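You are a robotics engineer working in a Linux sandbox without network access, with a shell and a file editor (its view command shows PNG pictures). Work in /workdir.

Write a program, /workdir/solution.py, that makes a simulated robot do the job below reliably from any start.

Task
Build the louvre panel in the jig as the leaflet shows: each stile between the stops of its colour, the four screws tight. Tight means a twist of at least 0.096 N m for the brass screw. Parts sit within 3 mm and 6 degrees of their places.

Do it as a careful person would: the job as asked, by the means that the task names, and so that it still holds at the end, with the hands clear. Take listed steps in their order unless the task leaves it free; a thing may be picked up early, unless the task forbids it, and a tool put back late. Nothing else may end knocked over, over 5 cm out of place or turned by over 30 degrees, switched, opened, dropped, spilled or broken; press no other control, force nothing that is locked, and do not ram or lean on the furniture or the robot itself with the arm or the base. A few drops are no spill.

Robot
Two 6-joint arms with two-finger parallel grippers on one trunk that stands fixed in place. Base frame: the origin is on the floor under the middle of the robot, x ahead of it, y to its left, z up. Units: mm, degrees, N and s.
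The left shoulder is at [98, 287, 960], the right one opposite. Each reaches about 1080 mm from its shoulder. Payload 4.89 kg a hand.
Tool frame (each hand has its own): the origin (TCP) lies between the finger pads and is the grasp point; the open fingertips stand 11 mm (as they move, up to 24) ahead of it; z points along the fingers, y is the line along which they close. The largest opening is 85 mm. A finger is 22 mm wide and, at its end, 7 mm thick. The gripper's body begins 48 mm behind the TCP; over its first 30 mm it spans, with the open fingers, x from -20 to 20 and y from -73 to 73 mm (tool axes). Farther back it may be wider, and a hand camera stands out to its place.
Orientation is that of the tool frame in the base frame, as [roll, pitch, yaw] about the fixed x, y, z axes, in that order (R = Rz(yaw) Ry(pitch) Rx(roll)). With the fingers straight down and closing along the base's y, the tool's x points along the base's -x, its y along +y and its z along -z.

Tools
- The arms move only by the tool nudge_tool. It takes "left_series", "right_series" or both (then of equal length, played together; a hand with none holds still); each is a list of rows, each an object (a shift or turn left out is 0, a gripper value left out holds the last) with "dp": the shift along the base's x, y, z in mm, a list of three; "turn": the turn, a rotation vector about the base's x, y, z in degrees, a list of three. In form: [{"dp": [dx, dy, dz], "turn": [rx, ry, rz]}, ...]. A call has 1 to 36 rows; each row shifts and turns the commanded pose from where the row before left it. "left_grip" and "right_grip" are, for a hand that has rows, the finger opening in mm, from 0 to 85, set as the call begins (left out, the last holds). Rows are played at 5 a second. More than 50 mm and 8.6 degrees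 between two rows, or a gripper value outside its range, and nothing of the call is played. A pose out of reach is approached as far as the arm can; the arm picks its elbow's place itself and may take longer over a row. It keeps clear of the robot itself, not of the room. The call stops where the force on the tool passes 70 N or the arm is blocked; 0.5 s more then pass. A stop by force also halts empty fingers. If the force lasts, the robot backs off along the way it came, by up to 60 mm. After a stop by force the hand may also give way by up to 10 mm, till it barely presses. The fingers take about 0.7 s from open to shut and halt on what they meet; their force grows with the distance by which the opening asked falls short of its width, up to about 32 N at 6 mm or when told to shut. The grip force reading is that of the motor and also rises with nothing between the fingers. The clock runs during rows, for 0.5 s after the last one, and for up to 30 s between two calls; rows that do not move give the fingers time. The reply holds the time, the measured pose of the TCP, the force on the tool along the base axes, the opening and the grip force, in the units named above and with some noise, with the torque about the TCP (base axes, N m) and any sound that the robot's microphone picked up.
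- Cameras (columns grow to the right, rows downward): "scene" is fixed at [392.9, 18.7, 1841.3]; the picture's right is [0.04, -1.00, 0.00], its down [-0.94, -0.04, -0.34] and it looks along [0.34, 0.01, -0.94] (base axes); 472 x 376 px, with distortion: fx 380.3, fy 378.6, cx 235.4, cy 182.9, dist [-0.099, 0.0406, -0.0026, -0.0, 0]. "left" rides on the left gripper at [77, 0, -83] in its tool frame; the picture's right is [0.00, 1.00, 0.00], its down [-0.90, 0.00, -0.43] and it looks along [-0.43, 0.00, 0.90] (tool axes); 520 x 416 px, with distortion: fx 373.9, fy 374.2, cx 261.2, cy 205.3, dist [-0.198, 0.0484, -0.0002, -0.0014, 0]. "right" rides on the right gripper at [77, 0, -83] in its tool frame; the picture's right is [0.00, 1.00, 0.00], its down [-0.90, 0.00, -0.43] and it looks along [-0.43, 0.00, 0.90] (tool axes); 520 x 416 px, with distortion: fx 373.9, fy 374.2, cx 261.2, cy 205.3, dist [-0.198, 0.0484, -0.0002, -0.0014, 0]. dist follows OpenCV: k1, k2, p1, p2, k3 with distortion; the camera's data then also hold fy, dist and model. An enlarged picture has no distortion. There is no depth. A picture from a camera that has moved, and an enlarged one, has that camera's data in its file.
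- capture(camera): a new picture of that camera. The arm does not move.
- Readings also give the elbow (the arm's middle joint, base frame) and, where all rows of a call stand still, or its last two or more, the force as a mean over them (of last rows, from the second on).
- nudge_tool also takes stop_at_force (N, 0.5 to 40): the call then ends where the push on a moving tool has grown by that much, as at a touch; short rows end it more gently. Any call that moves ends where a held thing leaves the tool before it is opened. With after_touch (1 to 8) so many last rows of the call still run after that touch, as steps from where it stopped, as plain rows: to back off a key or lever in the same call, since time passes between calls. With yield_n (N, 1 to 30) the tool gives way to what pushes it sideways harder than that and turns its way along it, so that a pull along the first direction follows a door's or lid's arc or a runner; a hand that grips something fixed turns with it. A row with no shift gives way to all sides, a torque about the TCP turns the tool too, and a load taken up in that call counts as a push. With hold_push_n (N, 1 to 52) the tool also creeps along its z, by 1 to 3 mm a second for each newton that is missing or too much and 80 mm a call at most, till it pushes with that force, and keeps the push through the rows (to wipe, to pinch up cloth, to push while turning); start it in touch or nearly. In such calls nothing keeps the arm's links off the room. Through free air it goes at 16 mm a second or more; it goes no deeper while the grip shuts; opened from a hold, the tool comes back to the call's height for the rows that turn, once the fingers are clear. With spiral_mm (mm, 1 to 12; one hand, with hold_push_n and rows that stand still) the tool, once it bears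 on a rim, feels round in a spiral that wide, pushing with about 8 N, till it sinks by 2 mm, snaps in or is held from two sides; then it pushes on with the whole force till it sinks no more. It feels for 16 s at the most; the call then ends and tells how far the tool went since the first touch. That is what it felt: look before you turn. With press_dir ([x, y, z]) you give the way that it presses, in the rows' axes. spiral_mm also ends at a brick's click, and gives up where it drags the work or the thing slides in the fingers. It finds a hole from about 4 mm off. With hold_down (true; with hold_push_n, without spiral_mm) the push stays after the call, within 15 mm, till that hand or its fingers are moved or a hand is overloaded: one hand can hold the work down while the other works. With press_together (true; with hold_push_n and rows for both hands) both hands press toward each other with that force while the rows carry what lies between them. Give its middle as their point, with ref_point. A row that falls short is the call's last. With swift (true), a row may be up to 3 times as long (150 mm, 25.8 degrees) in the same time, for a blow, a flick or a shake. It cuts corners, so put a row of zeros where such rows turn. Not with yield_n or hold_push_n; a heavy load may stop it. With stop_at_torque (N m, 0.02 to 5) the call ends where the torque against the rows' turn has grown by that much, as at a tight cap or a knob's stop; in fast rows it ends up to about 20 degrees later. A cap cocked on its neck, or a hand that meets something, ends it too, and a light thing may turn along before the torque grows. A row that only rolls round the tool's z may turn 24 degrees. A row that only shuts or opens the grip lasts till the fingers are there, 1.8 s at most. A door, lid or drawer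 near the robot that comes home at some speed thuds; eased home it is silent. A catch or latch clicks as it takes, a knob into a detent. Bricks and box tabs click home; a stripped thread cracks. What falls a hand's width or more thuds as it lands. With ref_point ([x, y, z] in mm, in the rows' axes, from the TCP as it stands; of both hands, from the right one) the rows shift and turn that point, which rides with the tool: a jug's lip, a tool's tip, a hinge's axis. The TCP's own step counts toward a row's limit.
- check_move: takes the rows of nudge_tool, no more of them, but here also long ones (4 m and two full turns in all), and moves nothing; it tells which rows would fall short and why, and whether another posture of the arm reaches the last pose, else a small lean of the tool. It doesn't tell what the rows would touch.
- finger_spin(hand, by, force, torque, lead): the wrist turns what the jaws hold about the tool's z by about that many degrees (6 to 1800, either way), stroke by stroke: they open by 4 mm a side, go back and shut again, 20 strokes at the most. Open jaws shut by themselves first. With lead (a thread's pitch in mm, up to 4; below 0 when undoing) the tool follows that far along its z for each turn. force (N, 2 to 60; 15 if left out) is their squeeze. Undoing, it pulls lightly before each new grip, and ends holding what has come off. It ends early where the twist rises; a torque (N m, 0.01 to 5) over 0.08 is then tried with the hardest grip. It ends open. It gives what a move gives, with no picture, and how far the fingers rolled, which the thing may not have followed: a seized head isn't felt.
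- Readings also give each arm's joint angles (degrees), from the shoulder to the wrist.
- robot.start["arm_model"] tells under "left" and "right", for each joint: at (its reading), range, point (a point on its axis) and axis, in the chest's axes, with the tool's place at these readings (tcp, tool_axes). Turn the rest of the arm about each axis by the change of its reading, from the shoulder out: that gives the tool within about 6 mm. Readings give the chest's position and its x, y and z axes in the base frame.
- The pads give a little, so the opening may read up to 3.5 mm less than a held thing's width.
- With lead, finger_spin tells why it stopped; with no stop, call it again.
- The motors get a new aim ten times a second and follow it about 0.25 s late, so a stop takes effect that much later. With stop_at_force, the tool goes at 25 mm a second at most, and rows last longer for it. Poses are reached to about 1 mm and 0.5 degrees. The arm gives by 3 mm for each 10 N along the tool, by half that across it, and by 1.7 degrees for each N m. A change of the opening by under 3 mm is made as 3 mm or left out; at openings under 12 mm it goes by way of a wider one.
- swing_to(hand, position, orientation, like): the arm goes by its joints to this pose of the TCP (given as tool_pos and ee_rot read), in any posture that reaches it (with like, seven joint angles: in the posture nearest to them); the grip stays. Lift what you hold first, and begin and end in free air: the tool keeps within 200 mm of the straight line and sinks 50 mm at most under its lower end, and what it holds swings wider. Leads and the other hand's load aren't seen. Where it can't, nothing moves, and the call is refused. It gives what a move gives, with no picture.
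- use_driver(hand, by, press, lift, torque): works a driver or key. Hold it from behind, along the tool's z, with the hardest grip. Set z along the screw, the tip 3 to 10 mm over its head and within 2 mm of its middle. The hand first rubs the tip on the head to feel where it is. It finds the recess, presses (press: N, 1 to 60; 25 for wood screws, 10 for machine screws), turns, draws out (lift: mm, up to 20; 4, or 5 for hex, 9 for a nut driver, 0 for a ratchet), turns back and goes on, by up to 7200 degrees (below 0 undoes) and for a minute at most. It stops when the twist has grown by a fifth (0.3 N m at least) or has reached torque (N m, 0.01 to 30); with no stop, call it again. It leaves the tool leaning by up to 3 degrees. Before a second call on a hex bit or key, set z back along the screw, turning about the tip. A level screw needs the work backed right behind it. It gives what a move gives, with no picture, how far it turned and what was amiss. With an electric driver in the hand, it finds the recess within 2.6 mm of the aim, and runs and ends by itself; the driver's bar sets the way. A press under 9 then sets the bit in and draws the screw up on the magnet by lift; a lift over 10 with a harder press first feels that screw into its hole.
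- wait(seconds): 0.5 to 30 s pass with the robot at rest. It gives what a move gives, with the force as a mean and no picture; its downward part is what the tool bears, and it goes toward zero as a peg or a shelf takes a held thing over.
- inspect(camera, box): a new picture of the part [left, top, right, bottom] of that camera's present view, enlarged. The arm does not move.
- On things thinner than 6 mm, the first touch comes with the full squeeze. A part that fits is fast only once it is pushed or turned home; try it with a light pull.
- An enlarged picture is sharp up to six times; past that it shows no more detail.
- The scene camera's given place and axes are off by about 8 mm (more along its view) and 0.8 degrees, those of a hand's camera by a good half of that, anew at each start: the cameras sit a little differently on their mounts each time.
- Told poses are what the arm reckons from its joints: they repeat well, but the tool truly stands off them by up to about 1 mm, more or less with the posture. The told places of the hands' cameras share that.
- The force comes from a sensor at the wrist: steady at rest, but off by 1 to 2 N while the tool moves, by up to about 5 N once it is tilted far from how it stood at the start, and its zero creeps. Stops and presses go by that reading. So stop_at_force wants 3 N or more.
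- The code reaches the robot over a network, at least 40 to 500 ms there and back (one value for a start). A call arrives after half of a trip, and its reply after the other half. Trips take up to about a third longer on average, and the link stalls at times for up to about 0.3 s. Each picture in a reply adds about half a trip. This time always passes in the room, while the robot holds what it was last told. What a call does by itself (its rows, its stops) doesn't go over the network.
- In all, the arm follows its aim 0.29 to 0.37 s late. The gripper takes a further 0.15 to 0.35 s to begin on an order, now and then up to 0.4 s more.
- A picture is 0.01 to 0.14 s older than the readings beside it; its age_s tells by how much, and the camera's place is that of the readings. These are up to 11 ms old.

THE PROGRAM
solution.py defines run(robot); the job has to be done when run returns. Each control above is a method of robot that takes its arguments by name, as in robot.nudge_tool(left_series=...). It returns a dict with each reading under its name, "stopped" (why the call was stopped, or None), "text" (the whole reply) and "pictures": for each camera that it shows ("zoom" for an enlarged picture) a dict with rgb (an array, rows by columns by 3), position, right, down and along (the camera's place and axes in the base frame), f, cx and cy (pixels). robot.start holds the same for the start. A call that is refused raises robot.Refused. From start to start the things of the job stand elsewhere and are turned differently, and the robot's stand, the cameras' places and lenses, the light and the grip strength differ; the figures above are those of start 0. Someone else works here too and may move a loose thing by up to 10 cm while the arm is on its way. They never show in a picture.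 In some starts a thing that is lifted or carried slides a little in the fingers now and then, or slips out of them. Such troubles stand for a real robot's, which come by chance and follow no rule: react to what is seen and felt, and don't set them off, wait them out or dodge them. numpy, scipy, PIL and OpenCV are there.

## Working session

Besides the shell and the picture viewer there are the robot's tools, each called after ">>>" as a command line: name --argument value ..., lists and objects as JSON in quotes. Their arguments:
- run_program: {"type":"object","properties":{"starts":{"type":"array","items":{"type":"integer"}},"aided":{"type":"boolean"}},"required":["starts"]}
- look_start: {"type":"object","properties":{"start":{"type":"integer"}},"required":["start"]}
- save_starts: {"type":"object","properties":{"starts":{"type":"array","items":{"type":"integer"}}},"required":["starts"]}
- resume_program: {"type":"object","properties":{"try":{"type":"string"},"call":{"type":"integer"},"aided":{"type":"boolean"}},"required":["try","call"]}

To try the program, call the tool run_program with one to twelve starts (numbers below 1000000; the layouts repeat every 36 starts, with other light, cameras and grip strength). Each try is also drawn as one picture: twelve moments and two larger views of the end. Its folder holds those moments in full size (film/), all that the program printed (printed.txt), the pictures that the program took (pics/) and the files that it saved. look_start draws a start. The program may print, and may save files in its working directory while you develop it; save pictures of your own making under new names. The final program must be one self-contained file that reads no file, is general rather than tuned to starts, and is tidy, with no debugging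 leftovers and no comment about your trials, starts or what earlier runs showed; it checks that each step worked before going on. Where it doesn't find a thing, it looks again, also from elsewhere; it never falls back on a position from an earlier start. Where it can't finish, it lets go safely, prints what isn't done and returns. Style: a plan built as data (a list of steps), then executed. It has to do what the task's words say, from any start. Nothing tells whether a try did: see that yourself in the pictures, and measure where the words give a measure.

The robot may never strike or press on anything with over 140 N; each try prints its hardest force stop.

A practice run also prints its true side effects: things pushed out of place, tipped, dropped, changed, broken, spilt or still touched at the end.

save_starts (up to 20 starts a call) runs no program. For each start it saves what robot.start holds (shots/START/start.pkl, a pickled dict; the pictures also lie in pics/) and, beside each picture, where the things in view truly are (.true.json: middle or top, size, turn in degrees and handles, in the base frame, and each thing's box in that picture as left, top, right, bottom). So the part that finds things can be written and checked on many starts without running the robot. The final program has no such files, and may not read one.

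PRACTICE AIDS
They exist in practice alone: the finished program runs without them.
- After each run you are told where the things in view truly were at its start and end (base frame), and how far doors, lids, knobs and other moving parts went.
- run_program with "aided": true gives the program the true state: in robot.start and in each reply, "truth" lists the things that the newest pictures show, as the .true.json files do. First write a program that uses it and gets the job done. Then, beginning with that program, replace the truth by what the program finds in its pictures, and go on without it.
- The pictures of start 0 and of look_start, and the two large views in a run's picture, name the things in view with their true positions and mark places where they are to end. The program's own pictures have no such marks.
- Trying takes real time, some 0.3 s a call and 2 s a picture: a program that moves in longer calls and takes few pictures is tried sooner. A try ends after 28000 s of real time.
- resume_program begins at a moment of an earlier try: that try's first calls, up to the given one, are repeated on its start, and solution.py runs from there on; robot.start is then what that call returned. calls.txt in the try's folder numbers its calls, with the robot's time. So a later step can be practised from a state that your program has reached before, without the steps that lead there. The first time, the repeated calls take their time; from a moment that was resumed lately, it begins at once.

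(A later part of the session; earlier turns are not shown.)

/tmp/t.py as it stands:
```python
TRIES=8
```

```bash
cd /workdir && cat mk.sh r.sh && wc -l src/*
```

```text
#!/bin/sh
# usage: mk.sh [dev files]; with no argument builds the final program (lines ending in "# dev" dropped)
cd /workdir
if [ $# -eq 0 ]; then cat src/*.py | grep -v '# dev$' > solution.py; else cat src/*.py devlib.py "$@" > solution.py; fi
python3 -c "import ast;ast.parse(open('/workdir/solution.py').read())"
#!/bin/sh
# r.sh RUN STEP [extra python]: dev build that resumes RUN before plan step STEP; prints the call number. r.sh - : full dev build
cd /workdir
if [ "$1" = "-" ]; then echo "$2" > /tmp/t.py; else
f=$(ls /workdir/runs/$1*/ck_$(printf %02d $2).pkl | tail -1)
printf "RESUME=('$f',$2)\n$3\n" > /tmp/t.py
python3 -c "import pickle;print('$f',pickle.load(open('$f','rb'))['calls'])"; fi
./mk.sh /tmp/t.py
    16 src/00_head.py
    90 src/10_geometry.py
   230 src/20_shapes.py
   226 src/30_vision.py
   252 src/35_finding.py
   109 src/40_arms.py
   276 src/45_hand.py
   182 src/50_shop.py
   402 src/55_woodwork.py
   170 src/60_slats.py
   372 src/70_screws.py
   206 src/80_driver.py
    71 src/90_plan.py
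  2602 total
```

```bash
cd /workdir && ./mk.sh && wc solution.py && sed -n 1,560p solution.py
```

```text
  2542  17298 128319 solution.py
"""Builds the louvre panel in its jig: stiles, rails, slats, cover beads, then the four screws."""
import contextlib
import functools
import itertools

import cv2
import numpy as np
from scipy.ndimage import gaussian_filter1d
from scipy.optimize import least_squares, linear_sum_assignment
from scipy.spatial.transform import Rotation

BENCH = 740.0  # height of the bench top
PLATE = BENCH + 12  # height of the jig's plate
BIT = 220.0  # from the electric driver's top to its tip
HOLDER = 43.0  # from the middle of the tool block to either driver
HOLE_X, HOLE_Y = 70.0, -5.0  # where a stile or a bead has its screw holes


# ---------------------------------------------------------------- geometry
# A pose is a 4 x 4 matrix. Lengths are in mm, angles in degrees.

def shift(x=0.0, y=0.0, z=0.0):
    T = np.eye(4)
    T[:3, 3] = x, y, z
    return T


def turn(x=0.0, y=0.0, z=0.0):
    """The pose that turns by the rotation vector (x, y, z)."""
    T = np.eye(4)
    T[:3, :3] = cv2.Rodrigues(np.radians([x, y, z], dtype=float))[0]
    return T


def nudged(T, d):
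    """T, shifted by d[:3] and turned by d[3:] in its own axes."""
    return T @ shift(*d[:3]) @ turn(*d[3:])


def inverse(T):
    out = np.eye(4)
    out[:3, :3] = T[:3, :3].T
    out[:3, 3] = -T[:3, :3].T @ T[:3, 3]
    return out


def apply(T, points):
    return np.asarray(points, float) @ T[:3, :3].T + T[:3, 3]


def difference(A, B):
    """The shift and the turn, both in the base's axes, that take pose A to pose B."""
    return B[:3, 3] - A[:3, 3], Rotation.from_matrix(B[:3, :3] @ A[:3, :3].T).as_rotvec(degrees=True)


def distance(A, B):
    """How far apart two poses are, as (mm, degrees)."""
    return tuple(np.linalg.norm(part) for part in difference(A, B))


def moved(T, dp=(0, 0, 0), dr=(0, 0, 0)):
    """T, shifted by dp and turned on the spot by dr, in the base's axes."""
    out = turn(*dr) @ T
    out[:3, 3] = T[:3, 3] + dp
    return out


def above(T, height):
    return shift(z=height) @ T


def between(A, B, step, angle):
    """Evenly spaced poses from A (left out) to B."""
    dp, dr = difference(A, B)
    n = int(max(1, np.ceil(np.linalg.norm(dp) / step), np.ceil(np.linalg.norm(dr) / angle)))
    return [moved(A, dp * k / n, dr * k / n) for k in range(1, n + 1)]


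def flat(x, y, z, yaw):
    return shift(x, y, z) @ turn(z=yaw)


def yaw_of(T):
    return np.degrees(np.arctan2(T[1, 0], T[0, 0]))


def tilt_of(T):
    return np.degrees(np.arccos(np.clip(T[2, 2], -1, 1)))


def unit(v):
    return np.asarray(v, float) / np.linalg.norm(v)


def upright(T):
    """The turn about a bar's length that brings the face that is now uppermost to its top."""
    return max((turn(x=roll) for roll in (0, 90, 180, 270)), key=lambda R: (T @ R)[2, 2])


def spread_out(poses, points):
    """The same points, as each of these poses places them."""
    return np.einsum("nij,mj->nmi", poses[:, :3, :3], points) + poses[:, None, :3, 3]


FINGERS_DOWN = turn(y=180)
HALF_TURNS = [np.eye(4), turn(z=180), turn(x=180), turn(y=180)]


# ---------------------------------------------------------------- shapes
# Each long part has its length along its own x, and its middle at its origin.

class Shape:
    """Edges to look for in pictures, and boxes that hide things and that the arms must miss."""

    def __init__(self, edges, boxes, piece=9.0):
        self.edges = np.array(edges, float).reshape(-1, 2, 3)
        boxes = np.array(boxes, float).reshape(-1, 3, 2)
        self.low, self.high = boxes.min(2), boxes.max(2)
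        self.size = self.high.max(0, initial=0) - self.low.min(0, initial=0)
        mids, halves = [], []
        for a, b in self.edges:
            length = np.linalg.norm(b - a)
            trim = min(1.5, 0.2 * length) / length
            n = max(1, round(length / piece))
            for k in range(n):
                mids.append(a + (b - a) * (trim + (1 - 2 * trim) * (k + 0.5) / n))
                halves.append((b - a) * (1 - 2 * trim) * 0.5 / n)
        self.mids, self.halves = np.reshape(mids, (-1, 3)), np.reshape(halves, (-1, 3))

    def pieces(self, eye):
        """The middles and half lengths of the edge pieces that an eye at this point sees."""
        seen = self.meets(eye, self.mids, -0.15) == 1
        return self.mids[seen], self.halves[seen]

    def meets(self, eye, points, swell=0.0):
        """At what share of the way from the eye to each point the boxes, swollen by so many mm, are met; else 1."""
        way = points - eye
        way = np.where(np.abs(way) < 1e-6, 1e-6, way)[:, None]
        a, b = (self.low - swell - eye) / way, (self.high + swell - eye) / way
        enter, leave = np.minimum(a, b).max(2), np.maximum(a, b).min(2)
        return np.where((enter < leave) & (leave > 0), enter, 1.0).min(1, initial=1.0)

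    def skin(self):
        """Points along the boxes' long edges, to stand for the shape while it is carried."""
        points = []
        for low, high in zip(self.low, self.high):
            counts = np.where(high - low == (high - low).max(), (high - low) // 12 + 2, 2).astype(int)
            points += itertools.product(*map(np.linspace, low, high, counts))
        return np.array(points)


class Turned(Shape):
    """A round thing along z, given by the (radius, z) corners of its profile. Its edges are its outline."""

    def __init__(self, profile, piece):
        self.profile, self.piece = np.array(profile, float), piece
        spans = [(max(a[0], b[0]), a[1], b[1]) for a, b in zip(profile, profile[1:]) if b[1] - a[1] > 0.1]
        super().__init__([], [[(-r, r), (-r, r), (low, high)] for r, low, high in spans])

    def pieces(self, eye):
        edges, (radii, zs) = [], self.profile.T
        for r, z in self.profile:
            edges += circle(0, 0, z, r, max(12, round(6.3 * r / self.piece)))
        for (r, low), (s, high) in zip(self.profile, self.profile[1:]):
            touch = (r + (s - r) / (high - low) * (eye[2] - low)) / max(np.hypot(*eye[:2]), 1e-6)
            for a in np.arctan2(eye[1], eye[0]) + np.array([-1, 1]) * np.arccos(np.clip(touch, -1, 1)):
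                edges += [((r * np.cos(a), r * np.sin(a), low), (s * np.cos(a), s * np.sin(a), high))] * int(abs(touch) < 1)
        cut = Shape(edges, [], self.piece)
        ways = (cut.mids - eye) / np.linalg.norm(cut.mids - eye, axis=1, keepdims=True)
        spots = cut.mids[:, None] + ways[:, None] * np.linspace(-1, 1, 161)[:, None] * np.ptp(zs)
        depth = np.interp(spots[..., 2], zs, radii, 0, 0) - np.hypot(spots[..., 0], spots[..., 1])
        depth = np.minimum(depth, np.minimum(spots[..., 2] - zs[0], zs[-1] - spots[..., 2]))
        outer = depth.max(1) < 0.1
        return cut.mids[outer], cut.halves[outer]


class Rounded(Shape):
    """A shape whose first box has rounded edges. These show only where they form its outline."""
    RADIUS = 6.0

    def pieces(self, eye):
        edges, core = [], np.array([self.low[0] + self.RADIUS, self.high[0] - self.RADIUS])
        for axis, ends in itertools.product(range(3), itertools.product((0, 1), repeat=2)):
            across = np.delete(np.arange(3), axis)
            way = eye[across] - core[ends, across]
            for a in np.arctan2(*way[::-1]) + np.array([-1, 1]) * np.arccos(min(self.RADIUS / np.hypot(*way), 1)):
                normal, edge = np.array([np.cos(a), np.sin(a)]), core.copy()
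                edge[:, across] = core[ends, across] + self.RADIUS * normal
                edges += [edge] * all((normal > 0) == ends)
        outline, (mids, halves) = Shape(edges, [], 6.0), super().pieces(eye)
        return np.vstack([mids, outline.mids]), np.vstack([halves, outline.halves])


def loop(points):
    return [(points[k - 1], points[k]) for k in range(len(points))]


def rectangle(xs, ys, z):
    return loop([(xs[0], ys[0], z), (xs[1], ys[0], z), (xs[1], ys[1], z), (xs[0], ys[1], z)])


def circle(x, y, z, radius, sides=8):
    angles = (np.arange(sides) + 0.5) * 2 * np.pi / sides
    r = radius * (1 + 0.5 * (np.pi / sides) ** 2 * 0.85)
    return loop([(x + r * np.cos(a), y + r * np.sin(a), z) for a in angles])


def box_edges(xs, ys, zs):
    uprights = [((x, y, zs[0]), (x, y, zs[1])) for x in xs for y in ys]
    return rectangle(xs, ys, zs[0]) + rectangle(xs, ys, zs[1]) + uprights


def around(*sizes):
    return [(-s / 2, s / 2) for s in sizes]


def stile_shape(side):
    """The teeth face +y. The grooves run down toward -x if side is 1, toward +x if it is -1."""
    edges = rectangle((-135, 135), (-15, 15), -18)
    edges += [((-135, -15, 18), (135, -15, 18))]
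    for s in (-1, 1):
        edges += [((135 * s, -15, 18), (135 * s, 15, 18))]
        edges += [((135 * s, y, -18), (135 * s, y, 18)) for y in (-15, 15)]
        edges += rectangle((105 * s, 133 * s), (-14, 3), 18) + circle(HOLE_X * s, HOLE_Y, 18, 2.65)
        edges += [((x * s, 5, 16.7), (x * s, 15, 16.7)) for x in (113.8, 126.2)]
        edges += [((x * s, 15, -14), (x * s, 15, 16.7)) for x in (113.8, 126.2)]
        edges += [((113.8 * s, 5, 18), (126.2 * s, 5, 18))]
    mouths = np.arange(-64, 97, 32.0)
    for x in mouths:
        edges += [(((x - 6.5) * side, 5, 17), ((x - 6.5) * side, 15, 17)),
                  (((x - 6) * side, 5, 18), ((x + 2) * side, 5, 18)),
                  (((x - 7) * side, 15, 17), ((x - 30) * side, 15, -6))]
    for a, b in zip([-112.5, *(mouths + 6)], [*(mouths - 7.5), 112.5]):
        edges += [((a * side, 15, 18), (b * side, 15, 18))]
    return Shape(edges, [around(270, 30, 36)])


def rail_shape():
    body = around(149, 30, 36)
    edges = [((-74.5, y, z), (74.5, y, z)) for y in (-15, 15) for z in (-18, 18)]
    boxes = [body]
    for s in (-1, 1):
        x, end = 74.5 * s, 84.5 * s
        boxes.append([(x, end), (-5.8, 5.8), (-14, 18)])
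        edges += loop([(end, -5.8, -14), (end, 5.8, -14), (end, 5.8, 18), (end, -5.8, 18)])
        edges += [((x, -15, -18), (x, 15, -18))]
        for t in (-1, 1):
            edges += [((x, 5.8 * t, 18), (x, 15 * t, 18)), ((x, 15 * t, -18), (x, 15 * t, 18))]
            edges += [((x, 5.8 * t, z), (end, 5.8 * t, z)) for z in (-14, 18)]
    return Shape(edges, boxes)


def bead_shape():
    body = around(270, 30, 8)
    edges = box_edges(*body)[:8] + circle(-HOLE_X, HOLE_Y, 4, 3) + circle(HOLE_X, HOLE_Y, 4, 3)
    return Shape(edges, [body])


def slat_shape():
    """Standing on edge, with its thickness along y."""
    body = around(169, 6.8, 37.4)
    return Shape(box_edges(*body), [body], piece=7.0)


def jig_shape():
    """The origin is the middle of the plate's top; the red stops are on the -x side."""
    plate = [(-124.4, 124.4), (-164.3, 164.3), (-12, 0)]
    edges, boxes = rectangle(plate[0], plate[1], 0), [plate]
    for s, t in itertools.product((-1, 1), repeat=2):
        xs, (inner, bevel, outer) = (78 * s, 118.7 * s), (136.7 * t, 140.6 * t, 152.6 * t)
        edges += [((xs[0], y, z), (xs[1], y, z))
                  for y, z in ((outer, 42), (bevel, 42), (inner, 40.5), (inner, 0), (outer, 0))]
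        for x in xs:
            edges += [((x, bevel, 42), (x, outer, 42)), ((x, inner, 0), (x, outer, 0)),
                      ((x, inner, 0), (x, inner, 40.5)), ((x, outer, 0), (x, outer, 42))]
        block = [(105.5 * s, 118.5 * s), (100.2 * t, 129.3 * t), (0, 41)]
        edges += rectangle(block[0], block[1], 41)
        boxes += [[xs, (inner, outer), (0, 42)], block]
    return Shape(edges, boxes)


def comb_shape():
    """The origin is on the bench; the slats stand across it, 32 mm apart."""
    racks = [[(-100, 100), (47.4 * s, 62.6 * s), (0, 22)] for s in (-1, 1)]
    return Shape([edge for rack in racks for edge in rectangle(*rack[:2], 22)], [[(-100, 100), (-65, 65), (0, 8)], *racks])


def block(xs, ys, zs):
    return Shape([], [[xs, ys, zs]])


def plain_block(length, width, height):
    body = [*around(length, width), (0, height)]
    return Shape(box_edges(*body), [body])


def driver_shape():
    """The electric driver, upright, with the middle of the cross on its top at the origin."""
    edges = []
    for s in (-1, 1):
        edges += loop([(21 * s, -13, -94), (21 * s, 13, -94), (21 * s, 13, -30), (21 * s, -13, -30)])
        for swap in (slice(None), slice(None, None, -1)):
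            strokes = [((1.1 * s, t * 1.1), (1.1 * s, t * 5)) for t in (-1, 1)] + [((5 * s, -1.1), (5 * s, 1.1))]
            edges += [((*a[swap], 0), (*b[swap], 0)) for a, b in strokes]
    boxes = [[(-21, 21), (-21, 21), (-108, 0)], [(-13, 13), (-34, 34), (-146, -108)], [(-3, 3), (-3, 3), (-BIT, -146)]]
    return Rounded(edges, boxes, piece=6.0)


def fingertip(gap):
    """How far the fingertips stand ahead of the TCP at this opening."""
    return np.sqrt(57.15 ** 2 - (gap / 2 - 6.1) ** 2) - 32.75


def gripper_shape(gap):
    """The pads' outline and the boxes of fingers and links, in the tool frame."""
    tip, half = fingertip(gap), gap / 2
    edges, boxes = [], []
    for s in (-1, 1):
        inner, outer = (half + 0.15) * s, (half + 6.7) * s
        edges += [((-11, inner, tip - 34), (-11, inner, tip - 5)), ((11, outer, tip - 12), (11, outer, tip - 4)),
                  ((10, inner, tip - 3.3), (10, outer, tip - 3.3))]
        boxes += [[(-10.9, 10.9), (inner, outer), (tip - 38, tip - 4.5)],
                  [(-7, 7), (inner, outer), (tip - 38, tip)],
                  [(-7, 7), (inner, (half + 14) * s), (tip - 45, tip - 9)],
                  [(-20, 20), ((half + 1) * s, (half + 17) * s), (tip - 70, tip - 36)],
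                  [(-15, 15), (inner, (half + 38) * s), (tip - 70, tip - 38)]]
    return Shape(edges, boxes, piece=4.0)


STILE = {"red": stile_shape(1), "blue": stile_shape(-1)}
RAIL, BEAD, SLAT, JIG = rail_shape(), bead_shape(), slat_shape(), jig_shape()
COMB, DRIVER, SCREW_BLOCK, TOOL_BLOCK = comb_shape(), driver_shape(), plain_block(190, 32, 15), plain_block(190, 70, 70)
SCREW = Turned([(1.8, -12), (2.4, -11), (2.4, 8.1), (4.65, 8.15), (4.65, 10.7), (3.7, 12)], 2.5)
TIP = Turned([(0.8, 0), (2.85, 6.2), (2.9, 22), (3.2, 22.3), (3.2, 60)], 4.0)  # the driver's bit
HOLE = Shape(circle(0, 0, 0, 3, 12), [[*around(6, 6), (-1, -0.5)]])  # in a bead


# ---------------------------------------------------------------- fitting shapes to pictures

def told_pose(picture):
    """The camera's pose as the robot reckons it: x right, y down, z along the view."""
    u, _, v = np.linalg.svd(np.array([picture["right"], picture["down"], picture["along"]], float).T)
    T = shift(*picture["position"])
    T[:3, :3] = u @ v
    return T


LENS = shift(76.9, 0, -82.1) @ turn(y=-25.48) @ turn(z=90)  # a hand's camera in the tool frame, as built


def hidden(eye, points, things, swell):
    """Which points lie behind the boxes of these (shape, pose) pairs, swollen by so many mm."""
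    out = np.zeros(len(points), bool)
    for shape, T in things:
        back = inverse(T)
        out |= shape.meets(apply(back, eye), apply(back, points), swell) < 1
    return out


class View:
    """A picture from a hand's camera. The fingers and what they hold are blinds in it."""

    def __init__(self, picture, hand):
        self.rgb = np.minimum(np.asarray(picture["rgb"], np.float32) * np.float32(hand.tint), 255)
        self.told = told_pose(picture)
        self.pose, self.tool = self.told @ hand.mount, self.told @ inverse(LENS)
        self.tool[:3, 3] = hand.pose[:3, 3]
        self.blinds = [(gripper_shape(hand.gap), self.tool)]
        if hand.load:
            self.blinds.append((hand.load[0], self.tool @ hand.load[1]))
        self.focal = np.array([picture["f"], picture.get("fy", picture["f"])], float)
        self.centre = np.array([picture["cx"], picture["cy"]], float)
        self.dist = np.array(picture.get("dist", np.zeros(5)), float)
        self.size = np.array(self.rgb.shape[1::-1])
        self.smooth = cv2.GaussianBlur(self.rgb, (0, 0), 0.7)

    def pixels(self, local):
        """Where points in the camera's frame fall in the picture."""
        depth = np.maximum(local[..., 2], 1.0)
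        x, y = local[..., 0] / depth, local[..., 1] / depth
        k1, k2, p1, p2, k3 = self.dist
        r = np.minimum(x * x + y * y, 4.0)
        bent = [x * k + 2 * p1 * x * y + p2 * (r + 2 * x * x), y * k + p1 * (r + 2 * y * y) + 2 * p2 * x * y]
        return np.stack(bent, -1) * self.focal + self.centre

    def project(self, points):
        return self.pixels(apply(inverse(self.pose), points))

    def inside(self, pixels, margin=2):
        return np.all((pixels >= margin) & (pixels <= self.size - 1 - margin), -1)

    def sample(self, pixels, image=None):
        pixels = np.asarray(pixels, np.float32)
        image = self.smooth if image is None else image
        return cv2.remap(image, pixels[..., 0], pixels[..., 1], cv2.INTER_LINEAR, borderMode=cv2.BORDER_REPLICATE)

    def free(self, others=()):
        """An image that is 0 where the fingers or these other things cover the picture, else 1."""
        mask = np.ones(self.rgb.shape[:2], np.float32)
        for shape, T in [*self.blinds, *others]:
            for low, high in zip(shape.low - 2, shape.high + 2):
                steps = [np.linspace(a, b, 7) for a, b in zip(low, high)]
                local = apply(inverse(self.pose) @ T, list(itertools.product(*steps)))
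                local = local[local[:, 2] > 0.3 * np.hypot(local[:, 0], local[:, 1])]
                if len(local):
                    cv2.fillConvexPoly(mask, cv2.convexHull(self.pixels(local).astype(np.int32)), 0.0)
        return mask

    def sees(self, points, others=(), own=None):
        points = np.atleast_2d(points)
        blinds = [blind for blind in self.blinds if blind[0] is not own]
        eye = self.pose[:3, 3]
        return self.inside(self.project(points)) & ~hidden(eye, points, blinds, 1.5) & ~hidden(eye, points, others, 0.3)


class Trace:
    """The visible edge pieces of a shape in a view, and how the picture changes across each."""
    STEP = 0.5

    def __init__(self, view, shape, T, others, reach):
        self.view = view
        points, halves = shape.pieces(apply(inverse(T), view.pose[:3, 3]))
        mids, halves = apply(T, points), halves @ T[:3, :3].T
        keep = view.sees(mids - halves, others, shape) & view.sees(mids + halves, others, shape)
        along = view.project(mids + halves) - view.project(mids - halves)
        length = np.linalg.norm(along, axis=1)
        keep &= length > 1.0
        self.points = points[keep]
        self.pixels, along = view.project(mids[keep]), along[keep]
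        self.normals = along[:, ::-1] * [-1, 1] / length[keep, None]
        self.worth = np.sqrt(np.minimum(length[keep] / 10, 1.0))
        self.offsets = np.arange(-reach - 3, reach + 3.1, self.STEP)
        self.change = self.score = np.zeros((0, len(self.offsets)))
        if keep.any():
            self.read_profiles(along)

    def read_profiles(self, along):
        spots = (self.pixels[:, None, None] + along[:, None, None] * np.linspace(-0.45, 0.45, 7)[:, None, None]
                 + self.normals[:, None, None] * self.offsets[:, None])
        colours = self.view.sample(spots.reshape(-1, len(self.offsets), 2))
        colours = colours.reshape(len(self.pixels), 7, -1, 3).mean(1)
        self.change = np.linalg.norm(gaussian_filter1d(colours, 1.0, axis=1, order=1), axis=2) / self.STEP
        floor = 2.0 + 0.02 * colours.mean(2)
        ridge = self.change - gaussian_filter1d(self.change, 5.0, axis=1)
        self.score = np.clip(2.2 * ridge / (self.change + floor), 0, 1)

    def predict(self, T, camera=None):
        """How far, across its edge and in pixels, each piece would lie from where it was traced."""
        local = apply(inverse(self.view.pose if camera is None else camera) @ T, self.points)
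        return np.sum((self.view.pixels(local) - self.pixels) * self.normals, 1)

    def match(self, expected, width):
        """The edge nearest to each expected offset: its offset, and how much it counts."""
        c = self.change
        peaks = np.zeros_like(c)
        peaks[:, 1:-1] = (c[:, 1:-1] >= c[:, :-2]) & (c[:, 1:-1] > c[:, 2:])
        merit = peaks * self.score * np.exp(-0.5 * ((self.offsets - expected[:, None]) / width) ** 2)
        rows, k = np.arange(len(c)), np.clip(merit.argmax(1), 1, c.shape[1] - 2)
        a, b, d = c[rows, k - 1], c[rows, k], c[rows, k + 1]
        fraction = np.clip(0.5 * (a - d) / np.minimum(a - 2 * b + d, -1e-6), -0.5, 0.5)
        strength = np.where(merit[rows, k] > 0.02, np.minimum(self.score[rows, k] / 0.5, 1.0), 0.0)
        return self.offsets[k] + fraction * self.STEP, strength * self.worth


def slopes(predict, size):
    """The Jacobian of predict at zero."""
    base = predict(np.zeros(size))
    return np.stack([(predict(d) - base) / 0.05 for d in np.eye(size) * 0.05], 1)


def best_on_grid(traces, jacobians, slack):
    """The change within the slack that lays most edge pieces on edges. Tries the three loosest ways."""
    spread = np.array([np.percentile(np.abs(column), 90) for column in np.vstack(jacobians).T]) * slack
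    ways = np.argsort(-spread)[:3]
    counts = np.clip(np.ceil(spread[ways] / 1.5), 1, 14).astype(int)
    blur = max(0.8, 0.55 * (spread[ways] / counts).max())
    grid = np.zeros((np.prod(2 * counts + 1), 6), np.float32)
    grid[:, ways] = list(itertools.product(*[np.linspace(-1, 1, 2 * n + 1) for n in counts]))
    total = -0.002 * sum(len(t.points) for t in traces) * np.sum(grid ** 2, 1)
    grid *= slack
    for trace, J in zip(traces, jacobians):
        table = gaussian_filter1d(trace.score, blur / trace.STEP, axis=1) * trace.worth[:, None]
        index = (grid @ J.T.astype(np.float32) - trace.offsets[0]) / trace.STEP + 0.5
        index = np.clip(index, 0, table.shape[1] - 1).astype(np.int32)
        total += table[np.arange(len(table)), index].sum(1)
    return grid[total.argmax()].astype(float)


class Fit:
    """A shape's pose as fitted to views, starting from a guess.

    slack says how far off the guess may be along and about the shape's own axes. support is the share
    of its edges that were found, for the loose direction that has least; score is the edges found less those
    missed; spread is the remaining doubt."""

    def __init__(self, shape, guess, views, slack, others=()):
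        self.pose, self.share, self.support, self.score = guess, 0.0, 0.0, -np.inf
        slack = np.maximum(np.asarray(slack, float), 1e-3)
        self.spread = slack
        lever = np.abs([shape.low, shape.high]).max()
        play = np.linalg.norm(slack[:3]) + np.radians(slack[3:].max()) * lever
        taken = np.zeros(6)
        for stage, widths in enumerate([(2.5, 2.0, 1.5), (1.5, 1.2, 1.0), (1.0, 1.0)]):
            traces = []
            for view in views:
                scale = view.focal[0] / np.linalg.norm(self.pose[:3, 3] - view.pose[:3, 3])
                reach = np.ceil(np.clip(play * scale, 4, 60)) if stage == 0 else 4
                traces.append(Trace(view, shape, self.pose, others, reach))
            traces = [t for t in traces if len(t.points)]
            if sum(len(t.points) for t in traces) < 6:
                return
            jacobians = [slopes(lambda d, t=t: t.predict(nudged(self.pose, d)), 6) for t in traces]
            J = np.vstack(jacobians)
            d = best_on_grid(traces, jacobians, slack) if stage == 0 else np.zeros(6)
            for width in widths:
                matches = [t.match(j @ d, width) for t, j in zip(traces, jacobians)]
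                found, strength = (np.concatenate(part) for part in zip(*matches))
                for _ in range(3):
                    weights = strength / (1 + ((found - J @ d) / (0.6 * width)) ** 2) ** 2
                    normal = J.T @ (J * weights[:, None]) + np.diag(slack ** -2)
                    d = np.linalg.solve(normal, J.T @ (weights * found) - taken / slack ** 2)
            self.pose, taken = nudged(self.pose, d), taken + d
        worth = np.concatenate([t.worth for t in traces])
        hits = strength * (np.abs(found - J @ d) < 1.2)
        telling = J ** 2 * slack ** 2
        loose = worth @ telling > 4.0
        self.share, self.score = hits.sum() / worth.sum(), 2 * hits.sum() - worth.sum()
        self.support = min([self.share, *((hits @ telling)[loose] / (worth @ telling)[loose])])
        self.spread = np.sqrt(np.diag(np.linalg.inv(normal)))


def calibrate(views, jig):
    """A camera's mount and the jig's pose, from views of the jig and of the fingers in front of it."""
    slack = np.array([6, 6, 12, 0.8, 0.8, 0.8, 20, 20, 0.1, 0.03, 0.03, 3])
    corners = list(itertools.product((-100, 100), (-140, 140), (20,)))
    seen = [inverse(v.pose) @ Fit(JIG, jig, [v], (14, 14, 4, 0.7, 0.7, 1.0)).pose for v in views]

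    def misfit(x):
        gaps = [apply(nudged(v.told, x[:6]) @ T, corners) - apply(nudged(jig, x[6:]), corners)
                for v, T in zip(views, seen)]
        return np.r_[np.ravel(gaps), x / slack]

    x = least_squares(misfit, np.zeros(12), loss="soft_l1").x
    for width in (3.0, 2.0, 1.2, 1.2):
        rows = []
        for view in views:
            view.pose, T = nudged(view.told, x[:6]), nudged(jig, x[6:])
            for shape, pose, share in ((JIG, T, 1.0), (*view.blinds[0], 0.0)):
                trace = Trace(view, shape, pose, (), 7)
                J = slopes(lambda d: trace.predict(nudged(pose, d[6:] * share), nudged(view.pose, d[:6])), 12)
                rows.append((J, *trace.match(np.zeros(len(J)), width)))
        J, found, strength = (np.concatenate(part) for part in zip(*rows))
        d = np.zeros(12)
        for _ in range(4):
            weights = 4 * strength / (1 + ((found - J @ d) / (0.6 * width)) ** 2) ** 2
            d = np.linalg.solve(J.T @ (J * weights[:, None]) + np.diag(slack ** -2), J.T @ (weights * found) - x / slack ** 2)
        x = x + d
    T = nudged(jig, x[6:])
```

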